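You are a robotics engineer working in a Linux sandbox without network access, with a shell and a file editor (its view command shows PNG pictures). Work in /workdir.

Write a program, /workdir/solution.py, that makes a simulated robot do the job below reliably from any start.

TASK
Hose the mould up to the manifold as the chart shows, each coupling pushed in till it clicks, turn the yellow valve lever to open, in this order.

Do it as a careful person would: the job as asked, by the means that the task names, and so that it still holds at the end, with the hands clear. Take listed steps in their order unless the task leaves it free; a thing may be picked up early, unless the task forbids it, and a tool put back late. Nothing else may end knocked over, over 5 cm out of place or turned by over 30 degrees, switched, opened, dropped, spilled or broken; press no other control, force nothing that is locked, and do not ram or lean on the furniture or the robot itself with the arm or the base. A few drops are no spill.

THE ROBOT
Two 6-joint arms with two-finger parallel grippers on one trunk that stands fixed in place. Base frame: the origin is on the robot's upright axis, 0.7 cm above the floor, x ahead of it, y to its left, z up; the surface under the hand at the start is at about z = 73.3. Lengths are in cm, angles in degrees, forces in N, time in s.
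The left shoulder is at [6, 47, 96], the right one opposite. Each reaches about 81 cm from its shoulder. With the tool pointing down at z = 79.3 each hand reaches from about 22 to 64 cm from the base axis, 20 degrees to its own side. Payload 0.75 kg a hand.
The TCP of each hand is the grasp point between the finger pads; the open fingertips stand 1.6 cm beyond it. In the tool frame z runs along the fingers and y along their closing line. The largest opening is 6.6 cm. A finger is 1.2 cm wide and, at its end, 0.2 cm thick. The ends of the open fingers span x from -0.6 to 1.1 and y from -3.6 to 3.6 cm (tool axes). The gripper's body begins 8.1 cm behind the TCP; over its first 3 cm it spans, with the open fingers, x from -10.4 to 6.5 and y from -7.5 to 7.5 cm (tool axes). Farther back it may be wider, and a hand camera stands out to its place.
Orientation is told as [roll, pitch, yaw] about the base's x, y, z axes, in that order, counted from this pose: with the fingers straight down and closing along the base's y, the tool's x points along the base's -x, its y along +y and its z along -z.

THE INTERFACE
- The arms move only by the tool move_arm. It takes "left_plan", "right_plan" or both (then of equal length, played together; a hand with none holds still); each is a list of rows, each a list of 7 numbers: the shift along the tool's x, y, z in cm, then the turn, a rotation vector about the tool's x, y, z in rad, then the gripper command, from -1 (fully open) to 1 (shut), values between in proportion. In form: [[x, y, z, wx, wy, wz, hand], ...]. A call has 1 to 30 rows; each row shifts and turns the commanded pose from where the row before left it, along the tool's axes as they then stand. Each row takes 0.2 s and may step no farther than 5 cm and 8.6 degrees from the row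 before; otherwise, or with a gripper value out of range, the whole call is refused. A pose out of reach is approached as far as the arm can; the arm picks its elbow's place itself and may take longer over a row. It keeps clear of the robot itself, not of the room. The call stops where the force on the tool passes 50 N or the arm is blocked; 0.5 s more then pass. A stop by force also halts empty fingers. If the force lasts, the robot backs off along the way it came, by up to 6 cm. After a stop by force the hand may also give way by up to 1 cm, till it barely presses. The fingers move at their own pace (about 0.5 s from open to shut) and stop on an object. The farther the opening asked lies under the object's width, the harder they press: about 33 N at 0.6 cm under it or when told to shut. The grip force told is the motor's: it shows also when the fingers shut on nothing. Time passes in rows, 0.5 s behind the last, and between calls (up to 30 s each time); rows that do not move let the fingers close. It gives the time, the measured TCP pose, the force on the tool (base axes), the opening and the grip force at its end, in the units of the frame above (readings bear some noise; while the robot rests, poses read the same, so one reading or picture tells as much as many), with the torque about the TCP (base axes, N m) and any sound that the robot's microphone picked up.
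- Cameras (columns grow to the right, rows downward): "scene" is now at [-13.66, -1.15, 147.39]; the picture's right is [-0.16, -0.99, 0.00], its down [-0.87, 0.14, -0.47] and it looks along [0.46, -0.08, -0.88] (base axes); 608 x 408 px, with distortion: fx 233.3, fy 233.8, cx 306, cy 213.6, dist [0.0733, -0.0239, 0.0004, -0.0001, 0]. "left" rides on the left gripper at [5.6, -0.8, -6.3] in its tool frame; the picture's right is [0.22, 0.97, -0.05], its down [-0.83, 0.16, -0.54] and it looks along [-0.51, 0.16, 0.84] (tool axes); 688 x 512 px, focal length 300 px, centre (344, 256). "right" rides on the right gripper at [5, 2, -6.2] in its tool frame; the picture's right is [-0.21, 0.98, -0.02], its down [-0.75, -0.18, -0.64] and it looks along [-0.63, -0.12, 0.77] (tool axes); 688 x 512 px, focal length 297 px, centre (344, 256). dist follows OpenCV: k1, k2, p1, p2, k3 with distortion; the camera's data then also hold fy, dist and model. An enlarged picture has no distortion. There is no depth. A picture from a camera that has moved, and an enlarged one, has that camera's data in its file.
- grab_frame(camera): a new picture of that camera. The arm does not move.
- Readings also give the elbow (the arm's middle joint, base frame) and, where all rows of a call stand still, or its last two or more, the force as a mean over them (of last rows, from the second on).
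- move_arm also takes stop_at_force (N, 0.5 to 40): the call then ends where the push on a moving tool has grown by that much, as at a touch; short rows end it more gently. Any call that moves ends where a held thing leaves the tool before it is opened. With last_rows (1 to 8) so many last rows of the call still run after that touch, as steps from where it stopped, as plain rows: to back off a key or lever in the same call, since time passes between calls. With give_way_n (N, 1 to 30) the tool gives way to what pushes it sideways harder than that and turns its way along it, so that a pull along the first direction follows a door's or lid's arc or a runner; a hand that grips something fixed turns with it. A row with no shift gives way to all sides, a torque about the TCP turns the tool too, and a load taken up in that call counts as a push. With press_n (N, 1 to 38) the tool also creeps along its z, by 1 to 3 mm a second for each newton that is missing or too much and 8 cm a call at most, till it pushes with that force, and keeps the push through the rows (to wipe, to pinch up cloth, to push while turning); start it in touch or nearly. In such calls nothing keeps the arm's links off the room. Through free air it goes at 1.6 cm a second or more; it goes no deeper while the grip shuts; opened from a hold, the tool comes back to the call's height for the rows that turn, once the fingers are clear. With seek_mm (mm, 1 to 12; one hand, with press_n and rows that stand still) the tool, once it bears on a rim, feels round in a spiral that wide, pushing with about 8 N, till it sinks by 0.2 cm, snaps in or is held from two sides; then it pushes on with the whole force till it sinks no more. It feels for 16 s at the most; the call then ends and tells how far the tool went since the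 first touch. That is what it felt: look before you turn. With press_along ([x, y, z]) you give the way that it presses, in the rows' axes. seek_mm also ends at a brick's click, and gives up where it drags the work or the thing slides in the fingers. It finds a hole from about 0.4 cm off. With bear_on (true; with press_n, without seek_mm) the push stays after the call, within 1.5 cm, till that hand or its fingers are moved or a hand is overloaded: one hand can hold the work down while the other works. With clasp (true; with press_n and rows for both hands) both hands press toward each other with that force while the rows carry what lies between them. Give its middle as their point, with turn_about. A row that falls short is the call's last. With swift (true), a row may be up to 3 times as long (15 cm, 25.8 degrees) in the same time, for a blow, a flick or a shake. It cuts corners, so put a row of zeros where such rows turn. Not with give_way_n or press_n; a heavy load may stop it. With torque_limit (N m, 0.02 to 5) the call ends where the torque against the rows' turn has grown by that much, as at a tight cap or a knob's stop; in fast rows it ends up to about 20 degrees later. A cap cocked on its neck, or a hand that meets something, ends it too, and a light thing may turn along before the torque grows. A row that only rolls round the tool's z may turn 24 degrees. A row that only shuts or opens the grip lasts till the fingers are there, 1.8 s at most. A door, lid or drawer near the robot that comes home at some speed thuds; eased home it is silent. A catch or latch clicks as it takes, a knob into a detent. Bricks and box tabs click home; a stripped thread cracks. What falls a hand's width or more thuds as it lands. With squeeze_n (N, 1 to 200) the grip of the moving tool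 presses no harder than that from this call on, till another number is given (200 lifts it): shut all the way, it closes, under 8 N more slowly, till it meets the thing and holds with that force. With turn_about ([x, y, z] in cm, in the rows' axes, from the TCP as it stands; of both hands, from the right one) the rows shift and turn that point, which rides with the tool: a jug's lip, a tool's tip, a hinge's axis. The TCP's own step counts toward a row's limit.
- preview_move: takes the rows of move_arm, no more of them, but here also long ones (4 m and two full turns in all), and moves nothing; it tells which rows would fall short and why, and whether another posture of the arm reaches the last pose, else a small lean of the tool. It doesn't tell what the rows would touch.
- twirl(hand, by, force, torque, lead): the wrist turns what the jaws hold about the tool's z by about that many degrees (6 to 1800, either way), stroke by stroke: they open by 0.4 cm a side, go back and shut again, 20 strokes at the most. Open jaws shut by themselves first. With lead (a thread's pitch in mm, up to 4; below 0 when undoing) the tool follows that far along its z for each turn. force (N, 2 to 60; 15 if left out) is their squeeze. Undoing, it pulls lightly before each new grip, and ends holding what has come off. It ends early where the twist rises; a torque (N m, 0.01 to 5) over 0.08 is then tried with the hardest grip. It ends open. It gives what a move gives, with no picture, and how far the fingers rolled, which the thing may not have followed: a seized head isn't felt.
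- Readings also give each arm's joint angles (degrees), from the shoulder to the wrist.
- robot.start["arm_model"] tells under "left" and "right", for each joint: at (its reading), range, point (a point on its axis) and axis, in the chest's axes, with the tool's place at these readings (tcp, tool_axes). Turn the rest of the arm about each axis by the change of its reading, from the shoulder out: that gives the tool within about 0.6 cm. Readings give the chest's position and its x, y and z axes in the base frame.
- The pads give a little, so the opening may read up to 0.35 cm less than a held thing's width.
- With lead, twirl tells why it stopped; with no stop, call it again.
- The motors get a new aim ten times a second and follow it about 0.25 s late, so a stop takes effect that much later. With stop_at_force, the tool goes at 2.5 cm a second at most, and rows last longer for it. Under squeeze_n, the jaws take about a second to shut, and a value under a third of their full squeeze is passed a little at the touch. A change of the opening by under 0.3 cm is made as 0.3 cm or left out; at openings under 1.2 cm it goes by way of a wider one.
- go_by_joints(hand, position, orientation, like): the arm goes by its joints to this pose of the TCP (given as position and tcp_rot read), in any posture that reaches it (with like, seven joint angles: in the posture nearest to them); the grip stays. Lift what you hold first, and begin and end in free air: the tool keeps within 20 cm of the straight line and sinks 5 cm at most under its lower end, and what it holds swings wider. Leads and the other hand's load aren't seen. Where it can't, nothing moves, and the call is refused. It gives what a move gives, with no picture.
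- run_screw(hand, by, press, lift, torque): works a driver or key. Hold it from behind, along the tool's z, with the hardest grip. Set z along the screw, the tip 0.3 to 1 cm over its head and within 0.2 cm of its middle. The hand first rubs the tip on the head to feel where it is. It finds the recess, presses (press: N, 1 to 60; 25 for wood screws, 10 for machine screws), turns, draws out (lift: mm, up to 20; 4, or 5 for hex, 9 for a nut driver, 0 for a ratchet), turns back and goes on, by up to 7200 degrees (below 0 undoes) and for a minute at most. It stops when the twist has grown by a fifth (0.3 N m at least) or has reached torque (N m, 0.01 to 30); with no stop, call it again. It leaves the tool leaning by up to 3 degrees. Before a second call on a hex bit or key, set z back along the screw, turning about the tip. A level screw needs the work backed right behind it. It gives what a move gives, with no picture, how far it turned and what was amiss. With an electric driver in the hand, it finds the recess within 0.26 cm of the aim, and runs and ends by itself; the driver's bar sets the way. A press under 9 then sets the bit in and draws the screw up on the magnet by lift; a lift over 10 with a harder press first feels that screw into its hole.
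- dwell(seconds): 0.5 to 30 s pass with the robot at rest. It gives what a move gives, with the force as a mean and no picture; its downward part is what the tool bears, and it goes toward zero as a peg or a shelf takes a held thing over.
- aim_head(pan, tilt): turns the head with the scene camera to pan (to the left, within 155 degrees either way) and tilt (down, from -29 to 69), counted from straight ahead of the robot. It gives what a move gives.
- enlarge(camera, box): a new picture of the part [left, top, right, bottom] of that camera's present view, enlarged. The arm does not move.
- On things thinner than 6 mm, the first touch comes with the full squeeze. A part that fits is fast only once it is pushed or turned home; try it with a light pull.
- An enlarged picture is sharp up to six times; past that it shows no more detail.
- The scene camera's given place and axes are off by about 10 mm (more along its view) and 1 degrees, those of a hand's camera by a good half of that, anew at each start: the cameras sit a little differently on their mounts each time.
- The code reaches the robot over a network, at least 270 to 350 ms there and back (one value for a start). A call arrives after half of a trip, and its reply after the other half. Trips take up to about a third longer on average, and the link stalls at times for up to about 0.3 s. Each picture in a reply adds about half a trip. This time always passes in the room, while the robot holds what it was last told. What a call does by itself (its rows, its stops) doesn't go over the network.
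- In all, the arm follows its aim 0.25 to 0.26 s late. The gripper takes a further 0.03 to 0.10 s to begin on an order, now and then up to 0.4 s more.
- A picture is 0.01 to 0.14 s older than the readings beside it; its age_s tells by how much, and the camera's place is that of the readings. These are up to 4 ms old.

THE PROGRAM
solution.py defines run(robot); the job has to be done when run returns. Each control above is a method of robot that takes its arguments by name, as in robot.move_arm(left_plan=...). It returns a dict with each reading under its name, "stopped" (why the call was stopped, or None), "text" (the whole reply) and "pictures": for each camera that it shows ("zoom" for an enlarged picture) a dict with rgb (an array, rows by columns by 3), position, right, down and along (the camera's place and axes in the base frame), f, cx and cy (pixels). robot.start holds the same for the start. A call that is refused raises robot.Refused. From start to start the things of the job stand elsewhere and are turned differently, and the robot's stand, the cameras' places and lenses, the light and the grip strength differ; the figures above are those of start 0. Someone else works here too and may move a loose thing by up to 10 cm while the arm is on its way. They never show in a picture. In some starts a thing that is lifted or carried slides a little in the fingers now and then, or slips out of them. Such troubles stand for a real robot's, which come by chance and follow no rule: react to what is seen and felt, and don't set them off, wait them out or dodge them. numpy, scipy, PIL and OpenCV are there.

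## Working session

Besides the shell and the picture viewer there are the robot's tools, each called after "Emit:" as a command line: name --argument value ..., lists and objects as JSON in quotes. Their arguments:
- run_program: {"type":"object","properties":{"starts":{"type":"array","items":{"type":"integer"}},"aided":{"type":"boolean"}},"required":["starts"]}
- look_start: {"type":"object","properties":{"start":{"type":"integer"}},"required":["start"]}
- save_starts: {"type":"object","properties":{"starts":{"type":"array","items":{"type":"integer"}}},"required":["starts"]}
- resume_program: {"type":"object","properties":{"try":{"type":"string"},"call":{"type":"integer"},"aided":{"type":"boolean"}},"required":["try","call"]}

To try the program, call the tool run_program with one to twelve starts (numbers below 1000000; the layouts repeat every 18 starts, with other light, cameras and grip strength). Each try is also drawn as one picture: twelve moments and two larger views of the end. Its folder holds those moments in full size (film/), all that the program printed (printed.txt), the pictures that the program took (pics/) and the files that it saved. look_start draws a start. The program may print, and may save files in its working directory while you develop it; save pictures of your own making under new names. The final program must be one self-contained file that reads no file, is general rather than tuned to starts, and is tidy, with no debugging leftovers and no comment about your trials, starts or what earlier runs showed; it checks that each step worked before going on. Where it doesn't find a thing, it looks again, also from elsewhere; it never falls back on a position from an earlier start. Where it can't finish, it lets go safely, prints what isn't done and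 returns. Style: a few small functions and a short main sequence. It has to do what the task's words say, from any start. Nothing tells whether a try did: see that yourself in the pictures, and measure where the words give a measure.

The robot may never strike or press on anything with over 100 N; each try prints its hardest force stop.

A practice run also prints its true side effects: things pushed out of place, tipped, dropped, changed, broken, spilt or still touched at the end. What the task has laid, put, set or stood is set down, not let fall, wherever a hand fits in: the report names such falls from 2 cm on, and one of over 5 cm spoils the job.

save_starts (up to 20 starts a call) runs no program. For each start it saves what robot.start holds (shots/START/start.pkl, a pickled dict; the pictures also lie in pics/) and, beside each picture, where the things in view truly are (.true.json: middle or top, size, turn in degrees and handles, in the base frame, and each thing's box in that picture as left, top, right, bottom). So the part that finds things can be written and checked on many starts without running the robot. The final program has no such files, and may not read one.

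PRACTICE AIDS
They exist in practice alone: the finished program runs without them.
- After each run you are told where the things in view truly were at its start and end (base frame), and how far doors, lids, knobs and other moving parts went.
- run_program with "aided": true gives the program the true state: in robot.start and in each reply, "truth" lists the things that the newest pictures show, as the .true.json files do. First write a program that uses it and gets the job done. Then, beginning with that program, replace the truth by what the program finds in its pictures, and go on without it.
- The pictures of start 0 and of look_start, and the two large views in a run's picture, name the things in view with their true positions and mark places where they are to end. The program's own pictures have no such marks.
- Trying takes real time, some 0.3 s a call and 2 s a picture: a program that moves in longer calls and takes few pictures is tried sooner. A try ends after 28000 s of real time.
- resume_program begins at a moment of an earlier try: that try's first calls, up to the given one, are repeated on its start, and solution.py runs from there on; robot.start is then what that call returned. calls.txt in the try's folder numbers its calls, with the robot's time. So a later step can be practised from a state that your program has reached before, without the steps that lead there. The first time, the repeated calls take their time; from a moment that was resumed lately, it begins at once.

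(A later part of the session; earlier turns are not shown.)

```bash
cd /workdir && cat src/h_work.py
```

```text
# ---------------------------------------------------------------- finding the couplings

def head_views(bench):
    middle = np.mean([place(bench.port(name), (-10, 0, -PORT_HEIGHT)) for name in PORTS], axis=0)
    for point, width in (middle, 66), ((45, -32, middle[2]), 62), ((45, 28, middle[2]), 62), (middle, 40):
        yield bench.look(point, width)


def hand_views(bench):
    for x, y in product((32, 44), (-10, 10, -30, 30)):
        arm = bench.arms[y < 0]
        arm.jaws = OPEN
        with suppress(Stopped):
            arm.move(frame((x, y, bench.top() + 22), pitch=20), rest=2)
        view = arm.look()
        arm.go_home()
        yield view


def loose_ends(bench, colour, views):
    """The couplings of that hose that are not plugged in."""
    ports = [name for name in bench.chart[colour] if name in bench.plugged]
    known = [place(bench.port(name), (-COLLAR, 0, 0)) for name in ports]
    ends = []
    for view in views:
        for end in find_couplings(view, colour, bench.top() + SLEEVE_RADIUS, 1):
            ray = unit(end[:3, 3] - view.pose[:3, 3])
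            if all(norm(np.cross(ray, point - end[:3, 3])) > 1.7 for point in known):
                known.append(end[:3, 3])
                ends.append(end)
        if len(known) >= 2:
            break
    note('ends', colour, *ends, *truths(colour))  #DEV
    return ends[:2 - len(ports)]


def inspect(bench):
    """See where the blocks stand and what is in their ports. Gives the unlatched couplings."""
    unlatched = {}
    for block, pose in bench.blocks.items():
        view = bench.look(place(pose, (-1, 0, 0)), 30)
        seen, hits = fit(view, pose, SHAPES[block].outline, 0.6, (0.5, 0.5, 0.2, 0.1, 0.1, 1))
        note('block', block, inv(pose) @ seen, hits.mean())  #DEV
        if hits.mean() < 0.17:
            moved = find_block_anywhere(bench.look(pose[:3, 3], 70), block)
            bench.blocks[block] = pose if moved is None else raised(moved, (pose - moved)[2, 3])
            continue
        for name in (name for name in PORTS if PORTS[name][0] == block):
            port = seen @ inv(pose) @ bench.port(name)
            view.hide(place(port, (0.5, 0, 0) + grid((0.8, 0.8), (0.7, 0.7), (0.6, 0.6))))
            guesses = [port @ frame((-COLLAR - out, 0, 0)) for out in (0, 0.6)]
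            score, end = fit_coupling(view, bench.colour(name), guesses, 0.3,
                                      (1, 0.2, 0.03, 0.1, 1, 3))
            note('in', name, score, inv(port) @ end @ frame((TIP, 0, 0)))  #DEV
            if score < 0.45 or (inv(port) @ end)[0, 3] < -COLLAR - 0.3:
                if name in bench.plugged: note('LOST', name)  #DEV
                bench.plugged.discard(name)
            if score >= 0.45 and name not in bench.plugged:
                unlatched[name] = bench.port(name) @ inv(port) @ end
    return unlatched


def trace_hoses(bench):
    """Points along each hose, which sinks from the ports that hold it toward the bench."""
    view = bench.look((40, bench.blocks["manifold"][1, 3] - 13, bench.top()), 100)
    for name, boxes in SOLIDS.items():
        for low, high in boxes:
            corners = list(product(*zip(np.subtract(low, 0.7), np.add(high, 0.7))))
            view.hide(place(bench.blocks[name], corners))
    wide = int(2.5 * view.scale(BENCH_MIDDLE))
    for colour in bench.chart:
        mask = (look_map(view, colour, 0.8) > 0.55) & (view.hidden == 0)
        mask &= ~ndimage.binary_opening(mask, np.ones((wide, wide)))
        pixels, anchors = np.argwhere(mask)[:, ::-1], bench.anchors(colour)
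        points = view.on_level(pixels, bench.top() + 0.5)
        for _ in range(2 * len(anchors)):
            height = np.interp(distance(points, anchors), [2, 18],
                               [PORT_HEIGHT, 2.5 * len(anchors) - 2])
            points = view.on_level(pixels, bench.top() + height[:, None])
        bench.hoses[colour] = middle_line(points, [*anchors, (30, 0, bench.top())][0])


def find_end_below(arm, colour, end):
    view = arm.look()
    found = (pose for lift in (0, 1.8, 3.6)
             for pose in find_couplings(view, colour, end[2, 3] + lift, 4)
             if norm(pose[:3, 3] - end[:3, 3]) < 5 and pose[:3, 0] @ end[:3, 0] > 0.7)
    around = (end @ frame(shift) for shift in sorted(grid((0.7, 0.7), (0.6, 0.6), (0, 1)), key=norm))
    return refit(view, colour, chain(around, found), 0.5)


def refit(view, colour, guesses, reach, slack=(1.5, 1.5, 1.5, 0.1, 10, 10)):
    score, pose = fit_coupling(view, colour, guesses, reach, slack)
    note('refit', score)  #DEV
    if score < 0.3:
        raise Failed(f"the {colour} coupling is not where it was seen")
    return pose


# ---------------------------------------------------------------- picking up and laying down

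def withdraw(bench, arm):
    """Let go, draw the fingers off and take the hand away."""
    with suppress(Stopped):
        if arm.jaws < STRADDLE:
            arm.grip(STRADDLE)
    for _ in range(3):
        with suppress(Stopped):
            clear = arm.pose() @ frame((0, 0, 4))
            arm.move(clear, raised(clear, max(0, bench.top() + 22 - clear[2, 3])), step=1.5, rest=0)
            break
    arm.go_home()


def hover(bench, arm, pose, width):
    arm.jaws, arm.lead = width, np.zeros(6)
    arm.move(raised(pose, max(0, bench.top() + 20 - pose[2, 3])), pose, rest=2)


def pick(bench, arm, colour, end, grip):
    """Take a coupling by its sleeve, looking again at each stage of the way down."""
    def above(height, along=0):
        lift = max(0, bench.top() + SLEEVE_RADIUS - 0.2 - end[2, 3])
        level = raised(pointing(end[:3, 3], end[:3, 0]), lift)
        return level @ frame((along, 0, 0)) @ inv(grip) @ frame((0, 0, height))

    hover(bench, arm, above(9, -1.5), 5)
    end = find_end_below(arm, colour, end)
    for height in (5.5, 2.8):
        note('pick', end)  #DEV
        arm.ease(above(height), learn=1)
        end = refit(arm.look(), colour, [end], 0.7)
    arm.grip(STRADDLE)
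    for attempt in range(5):
        miss = arm.ease(above(0), learn=0.5)
        note('down', end, miss, arm['wrist_force'])  #DEV
        if np.all(abs(miss[:3]) < np.add((0.4, 0.5, 0.4), 0.07 * attempt)):
            arm.grip(0)
            break
        arm.ease(above(1.5))
        if miss[2] > 1:
            break
    note('opening', arm['opening'])  #DEV
    if not 1.4 < arm["opening"] < 1.9:
        raise Failed(f"the {colour} coupling was not gripped")


def carry(bench, arm, colour, goal):
    arm.move(*route(bench, arm, colour, goal), goal, step=2, rest=2)
    if arm["opening"] < 1.4:
        raise Failed("the coupling slipped out of the fingers")


def lay_down(bench, arm, colour, spot, grip):
    goal = raised(spot, max(0, bench.top() + SLEEVE_RADIUS - spot[2, 3])) @ inv(grip)
    carry(bench, arm, colour, raised(goal, 4))
    arm.lead = np.zeros(6)
    arm.ease(raised(goal, 2), learn=1)
    arm.ease(raised(goal, 0.7))
    note('laid', inv(goal) @ arm.pose(), arm['wrist_force'])  #DEV


# ---------------------------------------------------------------- plugging in

def sight(bench, arm, name, grip, reach):
    """Measure the held coupling and its port in one picture. Gives the grip."""
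    block = PORTS[name][0]
    held = arm.pose() @ frame(grip[:3, 3] * (1, 0, 1), pitch=np.degrees(-np.arcsin(grip[2, 0])))
    view = arm.look(place(held, (1.5, 0, 0)), 12)
    guesses = (held @ frame((x, 0, z), pitch=pitch)
               for pitch, z, x in product((0, -12, 12), (0, -0.4, 0.4), (0, -0.6, 0.6)))
    held = refit(view, bench.colour(name), guesses, reach, (1.5, 0.1, 1.5, 0.1, 10, 1))
    pose, hits = fit(view, bench.blocks[block], SHAPES[block].outline, reach,
                     (reach, reach, reach, 0.3, 0.3, 0.3))
    note('sight', inv(arm.pose()) @ held, pose, hits.sum())  #DEV
    if hits.sum() >= 20:
        bench.blocks[block] = pose
    elif reach > 0.5 and hits.sum() < 10:
        raise Failed(f"port {name} is not where it was seen")
    return inv(arm.pose()) @ held


def tip_in(bench, arm, name, grip):
    """The place of the held coupling's tip in its port's frame."""
    return place(inv(bench.port(name)) @ arm.pose() @ grip, (TIP, 0, 0))


def at_port(bench, name, roll, grip, depth, aside=0):
    return bench.port(name) @ frame((depth - TIP, 0, 0), roll) @ frame((0, aside, 0)) @ inv(grip)


def enter(bench, arm, name, grip):
    """Rehearse the run-up till it is true, then run the tip into the bore. Gives the grip."""
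    def run_up(depth, learn=0.0):
        arm.move(at_port(bench, name, roll, grip, -RUN_UP) @ twist(arm.lead), step=1.2, rest=0)
        arm.ease(at_port(bench, name, roll, grip, depth), learn)
        note('run', depth, inv(bench.port(name)) @ arm.pose() @ grip @ frame((TIP, 0, 0)), arm['wrist_force'])  #DEV

    roll = best_roll(bench, arm, grip, name)[1]
    carry(bench, arm, bench.colour(name),
          at_port(bench, name, roll, grip, -RUN_UP, 0.5 * arm.mount[1, 3]))
    grip = sight(bench, arm, name, grip, 0.6)
    arm.lead = np.zeros(6)
    for attempt in range(12):
        run_up(-0.6 if attempt else -1, learn=0.55 if attempt else 1)
        grip = sight(bench, arm, name, grip, 0.25)
        if attempt and norm(tip_in(bench, arm, name, grip)[1:]) < 0.2:
            run_up(0.9)
            depth, *aside = tip_in(bench, arm, name, grip)
            if depth > 0.28 + 0.4 * norm(aside):
                return grip
    raise Failed(f"the coupling does not go into port {name}")


def push_home(bench, arm, name, grip):
    """Push along the bore, ever harder, till the coupling clicks; then ease off."""
    port = bench.port(name)
    start, entered = arm.pose(), tip_in(bench, arm, name, grip)[0]
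    arm.sounds.clear()
    for force in range(8, 73, 4):
        advance = (tip_in(bench, arm, name, grip)[0] - entered) * port[:3, 0]
        with suppress(Stopped):
            arm.press(frame(advance) @ start, port[:3, 3], force * port[:3, 0])
        note('push', force, inv(port) @ arm.pose() @ grip @ frame((TIP, 0, 0)), arm['wrist_force'])  #DEV
        astray = norm(tip_in(bench, arm, name, grip) - (1.1, 0, 0)) > 1
        if "snap" in arm.sounds or astray or arm.reply["stopped"] or norm(arm["wrist_force"]) > 45:
            break
    with suppress(Stopped):
        arm.move(arm.pose(), step=1)
    if "snap" not in arm.sounds:
        raise Failed(f"the coupling did not click in port {name}")
    bench.plugged.add(name)


def plug(bench, name, end, way):
    """Bring a loose end to its port; lay it back where that fails."""
    _, arm, grip = way
    try:
        pick(bench, arm, bench.colour(name), end, grip)
        try:
            grip = enter(bench, arm, name, grip)
            push_home(bench, arm, name, grip)
        except Failed:
            arm.move(arm.pose() @ grip @ frame((-2.5, 0, 0)) @ inv(grip), step=0.6)
            if arm["opening"] > 0.5 and tip_in(bench, arm, name, grip)[0] < 0:
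                lay_down(bench, arm, bench.colour(name), end, grip)
            raise
    finally:
        withdraw(bench, arm)


def push_again(bench, name, end):
    """Take a new grip on a coupling that sticks in its port unlatched."""
    _, arm, grip = best_way(bench, carrying_ways(bench), end)
    try:
        pick(bench, arm, bench.colour(name), end, grip)
        push_home(bench, arm, name, grip)
    finally:
        withdraw(bench, arm)


def shift(bench, name, end):
    """Move the end that is meant for that port to a better spot on the bench."""
    (_, arm, grip), spot = free_spot(bench, name, end)
    note('SHIFT', bench.colour(name), name, arm.side, grip, end, spot)  #DEV
    try:
        pick(bench, arm, bench.colour(name), end, grip)
        lay_down(bench, arm, bench.colour(name), spot, grip)
    finally:
        withdraw(bench, arm)


def tug(bench, colour, end):
    """Draw an end that the fingers can't get at into the open, by its hose."""
    (_, arm, grip), hold, goal = best_tug(bench, colour, end)
    note('SHIFT', colour, 'TUG', arm.side, grip, end, hold, goal)  #DEV
    try:
        hover(bench, arm, hold @ inv(grip) @ frame((0, 0, 9)), 4)
        arm.ease(hold @ inv(grip) @ frame((0, 0, 4)), learn=1)
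        arm.ease(hold @ inv(grip))
        arm.grip(0)
        note('opening', arm['opening'])  #DEV
        for pose in raised(hold, 1.5), raised(goal, 1.2):
            arm.ease(pose @ inv(grip))
    finally:
        withdraw(bench, arm)


def work_toward(bench, name, attempt):
    """Plug an end into that port, or first bring it to where a hand can do that."""
    def drawbacks(end):
        return (best_way(bench, carrying_ways(bench), end).comfort < 0.05,
                room_at(bench, colour, place(end, (-0.5, 0, 0))) < 2.2,
                best_way(bench, ways, end).comfort < 0.05,
                norm(end[:3, 3] - place(bench.port(name), (-12, 0, 0))))

    colour, ways = bench.colour(name), plugging_ways(bench, name)
    trace_hoses(bench)
    ends = (loose_ends(bench, colour, head_views(bench))
            or loose_ends(bench, colour, hand_views(bench) if attempt % 4 == 2 else []))
    if not ends:
        return tug(bench, colour, bench.hoses[colour][-1])
    end = sorted(ends, key=drawbacks)[attempt // 4 % len(ends)]
    unreachable, covered, too_far, _ = drawbacks(end)
    way = best_way(bench, ways, end)  #DEV
    note('PLAN', colour, name, way.arm and way.arm.side, way.comfort, way.grip, drawbacks(end))  #DEV
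    if unreachable or covered != (attempt % 4 == 3):
        return tug(bench, colour, end[:3, 3])
    if too_far:
        return shift(bench, name, end)
    return plug(bench, name, end, best_way(bench, ways, end))


def hose_up(bench, patience=10):
    """Plug in the hose that stays on the mould, then the others from left to right."""
    def to_manifold(name):
        return any(PORTS[port][0] == "manifold" for port in bench.chart[bench.colour(name)])

    attempts = Counter()
    while True:
        snapshot(bench)  #DEV
        unlatched = inspect(bench)
        waiting = sorted((name for name in PORTS if name not in bench.plugged), key=to_manifold)
        if not waiting:
            return
        name = waiting[0]
        if attempts[name] == patience:
            raise Failed(f"no hose is in port {', '.join(waiting)}")
        try:
            if name in unlatched:
                push_again(bench, name, unlatched[name])
            else:
                work_toward(bench, name, attempts[name])
        except Failed as why:
            print(f"Port {name}: {why}.")
            note('FAILED', str(why)[:60])  #DEV
        attempts[name] += 1


# ---------------------------------------------------------------- the valve

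PIVOT = frame((2.7, -3.2, 4.7))  # of the lever, on the manifold; open, the lever points along x


def lever_angle(bench):
    """How far the lever is from open."""
    pivot = bench.blocks["manifold"] @ PIVOT
    view = bench.look(pivot[:3, 3], 30)
    spots = [(point, "brass", 1 / 9) for point in (5, 0, 0) + grid((1.5, 1.5), (0.5, 0.5), (0, 1))]
    maps = {"brass": look_map(view, "brass", 0.3 * view.scale(pivot[:3, 3]))}
    score, lever = search(view, spots, maps, pivot[None, :3, 3], heading(pivot) + np.arange(-9, 99))
    note('lever', score, heading(inv(pivot) @ lever))  #DEV
    if score < 0.6:
        raise Failed("the lever was not found")
    return heading(inv(pivot) @ lever)


def push_lever(bench, arm, angle, beyond):
    """Lead the shut fingers round behind the lever, pushing the harder the more they lag."""
    def behind(angle):
        point = place(pivot @ frame(yaw=angle), (5.3, 1.6, 0))
        return frame(point, 0, -45, heading(pointing(point, point - arm.shoulder)))

    pivot = bench.blocks["manifold"] @ PIVOT
    arm.jaws, arm.lead, force = 0, np.zeros(6), 0
    arm.move(raised(behind(angle + 20), 10), raised(behind(angle + 20), 4), rest=0)
    arm.ease(raised(behind(angle + 20), 1.5), learn=1)
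    arm.ease(behind(angle + 15))
    for _ in range(40):
        goal, onward = behind(angle), -(pivot @ frame(yaw=angle))[:3, 1]
        arm.press(goal, goal[:3, 3], force * onward)
        lag = (goal - arm.pose())[:3, 3] @ onward
        note('turn', angle, force, lag, inv(pivot @ frame(yaw=angle)) @ arm.pose(), arm['wrist_force'])  #DEV
        if angle < 0:
            break
        force = np.clip(force + 3 * (lag - 0.4), 0, 40)
        if lag < 1.2:
            angle = max(angle - 8, 0) if angle else -beyond
    arm.ease(behind(angle + 25))


def open_valve(bench):
    arm = bench.arms[0]
    for beyond in range(10, 31, 4):
        angle = lever_angle(bench)
        if angle < 3.5:
            return
        with suppress(Stopped):
            push_lever(bench, arm, angle, beyond)
        with suppress(Stopped):
            arm.move(arm.pose() @ frame((0, 0, 4)), step=1)
        withdraw(bench, arm)
    raise Failed("the lever does not turn")
```

```bash
cd /workdir && cat src/e_arm.py src/f_bench.py
```

```text
# ---------------------------------------------------------------- the arms

OPEN = 6.6
BODY = 18.5  # the robot's own front
# Corners of the hand's rail, bracket and camera.
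PALM = [*product((-2.8, 2.8), (-7.5, -5, -2, 2, 5, 7.5), [8.1]),
        *product([10.4], (-2.2, 2.2), [9.6]), *product([-6.5], (-2.5, 2.5), [6.3])]
JOINT_RANGES = np.array([[-120, -40, 18, -85, 10, -168], [120, 78.5, 152, 85, 120, 168]])
STIFFNESS = np.array([7000, 30000, 30000, 7500, 15000, 1000])  # of the joints, N cm a radian
MOST_LAG = np.radians(6.7)  # a joint that lags much more counts as blocked


def about_y(angle):
    c, s = np.cos(angle), np.sin(angle)
    return np.array([[c, 0, s], [0, 1, 0], [-s, 0, c]])


def about_z(angle):
    c, s = np.cos(angle), np.sin(angle)
    return np.array([[c, -s, 0], [s, c, 0], [0, 0, 1]])


class Arm:
    """One arm. Its hand's frame lies at the TCP: x away from the camera, z up the fingers."""

    def __init__(self, robot, side):
        self.robot, self.side, self.reply = robot, side, robot.start
        model = robot.start["arm_model"][side]
        points = np.array(model["point"])
        self.shoulder = points[1] + robot.start["chest position"]
        self.links = norm(np.diff([points[1], points[3], points[5], model["tcp"]], axis=0), axis=1)
        self.home = frame((27, np.sign(self.shoulder[1]) * 52, 108))
        self.offsets = np.zeros(6)  # true joint angles less the motors' angles
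        self.aim, self.jaws = self.pose(), OPEN
        self.given_mount = inv(self.aim) @ View(robot.start["pictures"][side]).pose
        self.mount = self.given_mount
        self.lead = np.zeros(6)  # how far the command has to run ahead of the hand
        self.sounds = []

    def __getitem__(self, reading):
        return self.reply[f"{self.side}_{reading}"]

    def angles(self):
        return self.joints(frame(self["position"], *self["tcp_rot"])) + self.offsets

    def pose(self):
        return self.pose_at(self.angles())

    def joints(self, pose):
        """The joint angles for that pose, or for the nearest one that the arm stretches to."""
        upper, fore, hand = self.links
        wrist = pose[:3, 3] + hand * pose[:3, 2] - self.shoulder
        bend = (wrist @ wrist - upper ** 2 - fore ** 2) / (2 * upper * fore)
        elbow = np.arccos(np.clip(bend, -1, np.cos(np.radians(JOINT_RANGES[0, 2] - 1))))
        shoulder = np.arccos(unit(wrist)[2]) - np.angle(upper + fore * np.exp(1j * elbow))
        waist = np.arctan2(wrist[1], wrist[0])
        rest = (about_z(waist) @ about_y(shoulder + elbow)).T @ pose[:3, :3] * [-1, 1, -1]
        return np.array([waist, shoulder, elbow, np.arctan2(rest[1, 2], rest[0, 2]),
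                         np.arccos(rest[2, 2]), np.arctan2(rest[2, 1], -rest[2, 0])])

    def pose_at(self, joints):
        upper = about_z(joints[0]) @ about_y(joints[1])
        fore = upper @ about_y(joints[2])
        hand = fore @ about_z(joints[3]) @ about_y(joints[4]) @ about_z(joints[5])
        pose = np.eye(4)
        pose[:3, :3] = hand * [-1, 1, -1]
        pose[:3, 3] = self.shoulder + self.links @ [upper[:, 2], fore[:, 2], hand[:, 2]]
        return pose

    def spare(self, pose):
        """Degrees left before a joint leaves its useful range; below 0 out of reach."""
        return np.min((np.degrees(self.joints(pose)) - JOINT_RANGES) * [[1], [-1]])

    def within_reach(self, pose):
        ahead = max(0, BODY - place(pose, PALM)[:, 0].min())
        return self.pose_at(self.joints(frame((ahead, 0, 0)) @ pose))

    def path(self, start, goal, count):
        """Poses along the straight line, turned as the joints would turn them."""
        poses = [self.pose_at(joints)
                 for joints in np.linspace(self.joints(start), self.joints(goal), count + 1)]
        for pose, position in zip(poses, np.linspace(start[:3, 3], goal[:3, 3], count + 1)):
            pose[:3, 3] = position
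        return [start, *map(self.within_reach, poses[1:])]

    def move(self, *poses, step=3.0, rest=1):
        """Lead the commanded pose through these poses, by so many cm a row."""
        rows = []
        for pose in poses:
            pose = self.pose_at(self.joints(pose) - self.offsets)
            sizes = norm(steps(self.path(self.aim, pose, 8)).reshape(-1, 2, 3), axis=2) * [8, 190]
            path = self.path(self.aim, pose, int(sizes.max() / step) + 1)
            rows += list(steps(path))
            self.aim = path[-1]
        rows = [[*map(float, row * np.tile([-1, 1, -1], 2)), float(1 - 2 * self.jaws / OPEN)]
                for row in rows + [np.zeros(6)] * rest]
        for i in range(0, len(rows), 30):
            self.reply = self.robot.move_arm(**{f"{self.side}_plan": rows[i:i + 30]})
            if self.reply.get("heard"):
                self.sounds.append(self.reply["heard"])
                note('heard', self.reply["heard"])  #DEV
            if self.reply["stopped"] or "out of reach" in self.reply["text"]:
                note('STOP', [v for k, v in self.reply.items() if k == 'stopped' or 'reach' in k])  #DEV
                self.aim = frame(self["position"], *self["tcp_rot"])
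                raise Stopped(f"the {self.side} arm was stopped")

    def go_home(self):
        """Leave the head camera's view. This also sets the commanded pose anew."""
        self.reply = self.robot.go_by_joints(
            hand=self.side, position=self.home[:3, 3].tolist(), orientation=[0, 0, 0],
            like=[-15, -25, 0, 115, 0, 90, -15])
        self.aim = self.home
        note('home', self.side, frame(self["position"], *self["tcp_rot"]), self.reply['stopped'])  #DEV

    def ease(self, pose, learn=0.0):
        """Glide to a near pose, and learn that share of the miss. Gives the miss.

        The joints stick and jump in small moves, but trail an even move always alike.
        """
        self.move(pose @ twist(self.lead), step=0.6)
        miss = untwist(inv(pose) @ self.pose())
        self.lead = self.lead - learn * miss
        return miss

    def press(self, pose, point, force):
        """Command the joints so far past `pose` that the hand exerts that force at `point`."""
        joints = self.joints(pose @ twist(self.lead))
        local = place(inv(self.pose_at(joints)), point)
        levers = [(place(self.pose_at(joints + d), local) - point) * 1e4 for d in 1e-4 * np.eye(6)]
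        ahead = joints + levers @ force / STIFFNESS - self.angles()
        self.move(self.pose_at(self.angles() + ahead.clip(-MOST_LAG, MOST_LAG)), step=0.6)

    def grip(self, width):
        self.jaws = width
        self.move()

    def look(self, point=None, width=None):
        """The camera's view, or its enlarged view of so many cm around a point."""
        camera = self.pose() @ self.mount
        view = take_view(self.robot, self.side, camera, point, width)
        view.pose = camera
        for side in (-1, 1):
            if self.jaws or side * self.mount[1, 3] > self["opening"] / 2:
                view.hide(place(self.pose(), finger(self["opening"], side, (0, 5))))
        return view


def take_view(robot, name, camera=None, point=None, width=None):
    if point is None:
        return View(robot.grab_frame(camera=name)["pictures"][name])
    lens = View(robot.start["pictures"][name])
    lens.pose = camera
    half = lens.size / 2 * np.clip(width * lens.scale(point) / lens.size[0], 1 / 6, 0.95)
    middle = np.clip(lens.project(point), half, lens.size - half)
    box = [int(edge) for edge in np.r_[middle - half, middle + half]]
    return View(robot.enlarge(camera=name, box=box)["pictures"]["zoom"])


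# ---------------------------------------------------------------- the bench

class Bench:
    """What is known of the work, in one frame that both arms and the head camera share."""

    def __init__(self, robot):
        self.robot = robot
        self.arms = [Arm(robot, "left"), Arm(robot, "right")]
        self.blocks, self.hoses, self.chart, self.plugged = {}, {}, None, set()
        self.head, self.head_fix = None, np.eye(4)

    def aim_head(self, pan, tilt):
        self.robot.aim_head(pan=pan, tilt=tilt)
        self.head = take_view(self.robot, "scene").pose

    def look(self, point, width):
        camera = self.head @ self.head_fix
        view = take_view(self.robot, "scene", camera, np.asarray(point, float), width)
        view.pose = camera
        return view

    def port(self, name):
        block, y = PORTS[name]
        return self.blocks[block] @ frame((0, y, 0))

    def colour(self, name):
        return next(colour for colour, names in self.chart.items() if name in names)

    def anchors(self, colour):
        """Where that hose leaves the ports that it is plugged into."""
        return [place(self.port(name), EXIT) for name in self.chart[colour] if name in self.plugged]

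    def top(self):
        return self.blocks["manifold"][2, 3] - PORT_HEIGHT


def first_found(what, attempts):
    for found in attempts:
        if found is not None:
            return found
    raise Failed(f"{what} was not found")


def overviews(bench):
    for pan, tilt, y, width in ((-4, 52, 5, 125), (15, 45, 25, 90), (-10, 48, -10, 90), (0, 50, 0, 150)):
        bench.aim_head(pan, tilt)
        yield bench.look(BENCH_MIDDLE + (3, y, 0), width)


def finger_views(arm):
    for yaw in (0, 25, -25, 50, -50):
        arm.move(frame((32, arm.home[1, 3] * 0.55, 100), yaw=yaw), rest=2)
        view = take_view(arm.robot, arm.side)
        view.pose = arm.given_mount
        yield view


def viewpoints(arm, block, count):
    """Widely different poses, well above the work, from which the hand sees a block's ports."""
    poses = []
    for yaw, tilt, roll, far in product((0, -20, 20, -40, 40), (32, 22, 0), (0, -20, 20), (27, 34)):
        down = np.radians(tilt + 42 if tilt else 40)
        sight = arm.mount[:3, 3] * (1, -2 if tilt == 0 else 0, 1) + far * np.array([np.cos(down), 0, -np.sin(down)])
        pose = frame(block[:3, 3], roll, -tilt, heading(block) + yaw) @ frame(-sight)
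        if arm.spare(pose) > 5 and pose[2, 3] > block[2, 3] + 10 and 28 < pose[0, 3] < 56:
            poses.append(pose)
    chosen = poses[:1]
    while 0 < len(chosen) < min(count, len(poses)):
        chosen.append(max(poses, key=lambda p: min(norm(p[:3, :3] - q[:3, :3]) for q in chosen)))
    return sorted(chosen, key=heading)


def solve_offsets(bench, sightings):
    """Fit the arms' joint offsets and the blocks' level poses to what the hands have seen."""
    seen = dict(bench.blocks)

    def misfit(x):
        for arm, offsets in zip(bench.arms, x[:12].reshape(2, 6)):
            arm.offsets = np.radians(offsets)
        for (name, pose), step in zip(seen.items(), x[12:].reshape(2, 4)):
            bench.blocks[name] = frame(pose[:3, 3] + step[:3], yaw=heading(pose) + step[3])
        errors = [untwist(inv(bench.blocks[name]) @ arm.pose_at(angles + arm.offsets) @ relative)
                  for arm, angles, name, relative in sightings]
        misfit.e = np.array(errors)  #DEV
        return np.r_[np.ravel(errors / np.repeat([0.12, 0.01], 3)),
                     x / np.r_[[0.7, 0.7, 0.7, 3, 3, 3] * 2, [5] * 8]]

    misfit(least_squares(misfit, np.zeros(20), loss="soft_l1", f_scale=2).x)
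    note('calib', len(sightings), np.sqrt((misfit.e**2).mean(0))*[1,1,1,57,57,57], *[np.degrees(a.offsets) for a in bench.arms], *bench.blocks.values())  #DEV
    return seen


def align_head(bench, view, seen):
    """Correct the head camera's pose so that it sees the blocks where the hands do."""
    def pixels(blocks):
        return np.ravel(np.concatenate([view.project(place(blocks[name], SHAPES[name].outline.points[::9]))
                                        for name in seen]))

    def misfit(step):
        view.pose = bench.head @ twist(step)
        return np.r_[(pixels(bench.blocks) - wanted) / 0.5, step / np.repeat([1.5, 0.015], 3)]

    view.pose = bench.head
    wanted = pixels(seen)
    bench.head_fix = twist(least_squares(misfit, np.zeros(6)).x)
    note('head', bench.head_fix)  #DEV


def survey(bench):
    """Read the chart, find the blocks, and calibrate cameras and arms on them."""
    for arm in bench.arms:
        arm.mount = first_found("a finger", map(find_camera_mount, finger_views(arm)))
        arm.go_home()
    bench.chart = first_found("the chart", map(read_chart, overviews(bench)))
    for view in overviews(bench):
        bench.blocks = {name: find_block_anywhere(view, name) for name in ("manifold", "mould")}
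        if all(pose is not None for pose in bench.blocks.values()):
            break
    else:
        raise Failed("the mould or the manifold was not found")
    sightings = []
    for arm in bench.arms:
        for name, block in bench.blocks.items():
            for pose in viewpoints(arm, block, 4):
                arm.move(pose, rest=3)
                found = find_block(arm.look(block[:3, 3], 36), name, block, 5, 8)
                note('sight', arm.side, name, arm.pose(), found)  #DEV
                if found is not None:
                    sightings.append((arm, arm.angles(), name, inv(arm.pose()) @ found))
        arm.move(raised(arm.pose(), 8), rest=0)
        arm.go_home()
        if sum(sighting[0] is arm for sighting in sightings) < 2:
            raise Failed(f"the {arm.side} hand does not see the ports")
    align_head(bench, view, solve_offsets(bench, sightings))
```

```bash
cd /workdir && cat src/c_models.py src/d_find.py
```

```text
# ---------------------------------------------------------------- shapes of the things

PORT_HEIGHT = 5.5
SLEEVE_RADIUS = 0.9
SLEEVE = list(product((-0.6, 0, 0.6), (-0.55, 0, 0.55), [0]))
COLLAR, TIP = 1.73, 2.99
EXIT = (-3.93, 0, 0)  # where the hose leaves a plugged coupling, in the port's frame
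# Cylinders (from, to, radius, colour): tip, collar, sleeve, ferrule and hose.
COUPLING = [(COLLAR, TIP, 0.41, "brass"), (1.24, COLLAR, 0.805, "brass"),
            (-1.24, 1.24, SLEEVE_RADIUS, None), (-2.2, -1.24, 0.6, "white"),
            (-4.2, -2.2, 0.45, "white")]
# Left to right, as on the chart: the block of each port and its y there.
PORTS = {"RETURN": ("manifold", 3.2), "FLOW": ("manifold", -3.2), "1": ("mould", 8.4),
         "2": ("mould", 2.8), "3": ("mould", -2.8), "4": ("mould", -8.4)}

# Spots are (point, look, weight) and serve the coarse search; the outline serves the fit.
Shape = namedtuple("Shape", "spots outline")


def ring(y):
    return join([circle((0, y, 0), 1.048, "brass"), circle((0, y, 0), 0.753, "brass", -1),
                 circle((0, y, 0), 0.478, "black")])


def mould_shape():
    spots, edges = [((8.5, 0, 5.1), "light", -0.5)], []
    for y in (PORTS[name][1] for name in "1234"):
        spots += [((1.44, y, 2.04), "light", 1), ((0, y, -2.8), "light", 1), ((0, y, 0), "ring", 1)]
        edges += [ring(y), rectangle((0, y, -2.8), (2.02, 1.83), "white"),
                  rectangle((1.44, y, 2.04), (1.84, 2.02), "white", (0, 1))]
    spots += [((1.44, y, 2.04), "light", -1) for y in (-5.6, 0, 5.6)]
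    for radius, weight in ((1.9, 0.4), (4.2, -0.4)):
        disc = circle((8.5, 0, 5.1), radius, "white", axes=(0, 1), count=6)
        spots += [(point, "light", weight) for point in disc.points]
    return Shape(spots, join(edges))


def manifold_shape():
    spots, edges = [((2.7, y, 4.6), "brass", 1.5) for y in (0.7, 2, 3.3)], []
    spots += [((2.7, -3.2, 3), "ring", 1), ((1, 3.8, 2.1), "light", 1)]
    for y, colour in ((3.2, "red"), (-3.2, "blue")):
        spots += [((0, y + side, -2.8), colour, 1) for side in (-1.7, 0, 1.7)]
        spots += [((0, y, 0), "ring", 1)]
        edges += [ring(y), rectangle((0, y, -2.81), (5.4, 1.61), colour)]
    return Shape(spots, join(edges))


def finger(width, side, ups):
    """Corners of a finger at that opening, so many cm up from its tip, in the hand's frame."""
    return [(x, side * (width / 2 + y), up - 1.4) for up in ups
            for x in (-0.95 - 0.21 * up, 0.07 + 0.35 * up)
            for y in (0.1 * up - 0.01, 0.22 + min(0.43 * up, 2.6))]


def fingers_shape():
    """The ends of the wide open fingers, in the hand's frame."""
    edges = []
    for side in (-1, 1):
        front, back = (0.05, 3.29 * side, -1.37), (-0.93, 3.29 * side, -1.37)
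        edges += [line(front, (1.1, 3.575 * side, 1.63), (1, 0, 0), "black", 15),
                  line(back, front, (0, 0, -1), "black", 9),
                  line((-0.93, 3.49 * side, -1.37), (-1.34, 4.35 * side, 0.63), (-1, 0, 0),
                       "black", 15)]
    edges = join(edges)
    spots = [(point - 0.25 * sign * out, "dark", sign) for sign in (-1, 1)
             for point, out in zip(edges.points[::3], edges.outward[::3])]
    return Shape(spots, edges)


SHAPES = {"mould": mould_shape(), "manifold": manifold_shape(), "fingers": fingers_shape()}


def entry(eye, points, part):
    """How far on the way from `eye` to each point a part is met (1 at the point)."""
    start, end, radius, _ = part
    way = points - eye
    a = np.sum(way[:, 1:] ** 2, axis=1) + 1e-9
    b = way[:, 1:] @ eye[1:]
    root = b * b - a * (eye[1:] @ eye[1:] - radius ** 2)
    ends = np.sort((np.array([start, end]) - eye[0]) / (way[:, :1] + 1e-9))
    first = np.maximum((-b - np.sqrt(abs(root))) / a, ends[:, 0])
    last = np.minimum((-b + np.sqrt(abs(root))) / a, ends[:, 1])
    return np.where((root > 0) & (first < last), first, np.inf)


def coupling_outline(colour, eye):
    """The edges of a coupling that show from `eye`."""
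    parts = [(*part[:3], part[3] or colour) for part in COUPLING]
    seen = []
    for part in parts[:-2]:
        start, end, radius, shade = part
        edges = []
        for side in (-1, 1):
            turn = np.arctan2(eye[2], eye[1]) + side * np.arccos(min(radius / norm(eye[1:]), 1))
            out = np.array([0, np.cos(turn), np.sin(turn)])
            edges.append(line(radius * out + (start, 0, 0), radius * out + (end, 0, 0), out, shade,
                              3 + int(4 * (end - start))))
            x = end if side > 0 else start
            rim = circle((x, 0, 0), radius, shade, count=24)
            near = rim.outward @ eye > radius
            rim.outward[near] = (side, 0, 0)
            edges.append([field[near != (side * (eye[0] - x) > 0)] for field in rim])
        edges = join(edges)
        clear = np.ones(len(edges.points), bool)
        for other in parts:
            if other is not part:
                met = entry(eye, edges.points + 0.03 * edges.outward, other)
                clear &= np.isinf(met) if other[3] == shade else met > 0.99
        seen.append([field[clear] for field in edges])
    return join(seen)


# ---------------------------------------------------------------- finding things

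BENCH_MIDDLE = np.array([52.0, 0, 79])


def blur(image, sigma):
    return cv2.GaussianBlur(image.astype(np.float32), (0, 0), sigma)


def look_map(view, look, sigma):
    """How much each part of the picture has that look, up to 1."""
    brightness = view.rgb.max(-1)
    if look == "light":
        level = np.log(view.rgb.min(-1) + 40)
        return np.clip((blur(level, sigma) - blur(level, 4 * sigma)) * 4, -0.3, 1)
    if look == "ring":
        return np.interp(look_map(view, "brass", sigma), [0, 0.15, 0.45, 0.7], [0, 1, 1, 0])
    if look == "dark":
        return blur(brightness < 0.62 * np.percentile(brightness, 75), sigma)
    match = has_colour(blur(view.rgb, 0.7), look)
    if look == "black":
        around = ndimage.grey_closing(blur(view.rgb[..., 1], sigma), int(25 * sigma) + 1)
        match = match * np.interp((blur(brightness, sigma) + 5) / (around + 5), [0.4, 0.85], [1, 0])
    return blur(match, sigma)


def grid(*spans):
    """All combinations of steps; a span is (half width, step)."""
    ticks = [np.arange(-round(half / step), round(half / step) + 1) * step for half, step in spans]
    return np.stack(np.meshgrid(*ticks, indexing="ij"), -1).reshape(-1, len(spans))


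def search(view, spots, maps, places, yaws):
    """The level pose, out of these places and yaws, where the spots look most as they should."""
    best = -np.inf, None
    for yaw in yaws:
        score = np.zeros(len(places))
        turn = frame(yaw=yaw)
        for point, look, weight in spots:
            pixels = np.rint(view.project(places + place(turn, point))).astype(int)
            shown = view.shows(pixels, 0)
            score[shown] += weight * maps[look][pixels[shown, 1], pixels[shown, 0]]
        if score.max() > best[0]:
            best = score.max(), frame(places[score.argmax()], yaw=yaw)
    return best


def coarse_pose(view, shape, places, yaws, grain=0.5):
    sigma = grain * view.scale(places.mean(0))
    maps = {look: look_map(view, look, sigma) for look in {spot[1] for spot in shape.spots}}
    return search(view, shape.spots, maps, places, yaws)[1]


def find_block(view, name, guess, span, tilt):
    """The pose of the mould or manifold near `guess`, or None."""
    shape = SHAPES[name]
    places = guess[:3, 3] + grid((span, 0.4), (span, 0.4), (span, 1)) @ view.pose[:3, :3].T
    pose = coarse_pose(view, shape, places, heading(guess) + np.arange(-9, 10, 3))
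    outline = shape.outline
    if unit(place(inv(pose), view.pose[:3, 3]))[0] > -0.25:
        outline = Outline(*(field[outline.points[:, 0] > 0.1] for field in outline))
    pose, hits = fit(view, pose, outline, 0.6, (3, 3, 3, tilt, tilt, 6))
    return pose if hits.mean() > 0.42 else None


def find_block_anywhere(view, name):
    places = BENCH_MIDDLE + grid((28, 0.7), (45, 0.7), (0, 1))
    for _ in range(3):
        guess = coarse_pose(view, SHAPES[name], places, range(-115, 116, 5), grain=0.6)
        pose = find_block(view, name, guess, 1, 1)
        if pose is not None:
            return pose
        places = places[norm(places - guess[:3, 3], axis=1) > 4]
    return None


def find_camera_mount(view):
    """The true pose of a hand's camera, given a view of its open fingers in the hand's frame."""
    shape = SHAPES["fingers"]
    places = grid((1.4, 0.1), (1.4, 0.1), (2.6, 0.2)) @ view.pose[:3, :3].T
    pose = coarse_pose(view, shape, places, [0], grain=0.08)
    pose, hits = fit(view, pose, shape.outline, 0.25, (2, 2, 2, 0.4, 0.4, 0.4))
    return inv(pose) @ view.pose if hits.mean() > 0.8 else None


def read_chart(view):
    """The ports of each hose, from the colour of the line under each of the chart's dots."""
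    brass = has_colour(blur(view.rgb, 0.7), "brass")
    _, _, stats, dots = cv2.connectedComponentsWithStats(brass.astype(np.uint8))
    width, height, area = stats[:, 2:].T
    dots = dots[(area > 12) & (area > 0.6 * width * height) & (width < 2 * height) & (width < 40)]
    dots = dots[np.argsort(dots[:, 0])]
    for first, last in combinations(dots, 2):
        along = last - first
        down = along[::-1] * [-1, 1]
        u, v = np.array([along, down]) @ (dots - first).T / (along @ along)
        row = dots[(abs(v) < 0.012) & (abs(u - 0.5) < 0.51)]
        if len(row) != len(PORTS):
            continue
        chart = {"blue": [], "black": [], "red": []}
        for port, dot in zip(PORTS, row):
            rgb = view.sample(dot + 0.06 * down + np.linspace(-0.04, 0.04, 41)[:, None] * along)
            ink = rgb[rgb.min(1).argmin()]
            chart[next((c for c in ("red", "blue") if has_colour(ink, c)), "black")].append(port)
        if all(len(ports) == 2 for ports in chart.values()):
            return chart
    return None


def blobs(mask, least):
    _, _, stats, middles = cv2.connectedComponentsWithStats(mask.astype(np.uint8))
    return middles[1:][stats[1:, 4] >= least]


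def middle_line(points, start):
    """The longest line through these points near `start`, in order from there to its far end."""
    near = KDTree(points).query_ball_point(np.unique(np.round(points), axis=0), 1.2)
    points = np.array([points[rows].mean(0) for rows in near if len(rows) > 12] or [start])
    gaps = norm(points[:, None] - points, axis=2)
    along = dijkstra(gaps ** 1.5 * (gaps < 5))
    far = norm(points - start, axis=1)
    along = along[np.argmax(np.isfinite(along) @ np.maximum(40 - far, 1) - far)]
    return points[np.argsort(along)[:np.isfinite(along).sum()]]


def fit_coupling(view, colour, guesses, reach, slack):
    """The best fit from these guesses: the share of its outline that shows, and its pose."""
    best = -1, None
    for guess in guesses:
        if best[0] < 0.75:
            pose, hits = fit(view, guess, partial(coupling_outline, colour), reach, slack)
            coloured = has_colour(view.sample(view.project(place(pose, SLEEVE))), colour)
            score = hits.sum() / max(len(hits), 55) * (coloured.mean() > 0.3)
            if score > best[0] + 0.08:
                best = score, pose
    return best


def find_couplings(view, colour, height, leeway):
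    """The couplings of that colour that lie about level near that height, the clearest first."""
    spots = [(point, colour, 1 / 9) for point in SLEEVE]
    spots += [((0, y, 0), colour, -0.15) for y in (-1.5, 1.5)]
    spots += [((x, 0, z), "brass", 0.35) for x, z in ((1.55, 0.75), (2.2, 0.3), (2.7, 0.1))]
    spots += [((-1.9, 0, 0.55), colour, -0.2), ((-3, 0, 0), colour, 0.2), ((0, 0, 0), "brass", -1)]
    eye = view.pose[:3, 3]
    scale = view.f / (1.25 * (eye[2] - height))
    maps = {look: look_map(view, look, 0.12 * scale) for look in (colour, "brass")}
    tips = view.on_level(blobs(maps["brass"] > 0.4, 0.1 * scale ** 2), height)
    found = []
    for tip in tips[norm(tips - eye, axis=1) < 2.4 * (eye[2] - height)]:
        places = tip + grid((3, 0.25), (3, 0.25), (0, 1))
        score, pose = search(view, spots, maps, places, range(0, 360, 12))
        if score > 1:
            guesses = [pose @ frame((0, -yaw / 25, 0), yaw=yaw) for yaw in (0, -12, 12, -24, 24)]
            score, pose = fit_coupling(view, colour, guesses, 0.4, (5, 5, leeway, 0.1, 15, 20))
            filled = view.sample(view.project(place(pose, SLEEVE)), maps[colour]).mean()
            if score > 0.6 and filled > 0.4:
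                found.append((score, pose))
    found = [pose for _, pose in sorted(found, key=itemgetter(0), reverse=True)]
    return [pose for i, pose in enumerate(found)
            if all(norm(pose[:3, 3] - other[:3, 3]) > 1.5 for other in found[:i])]
```

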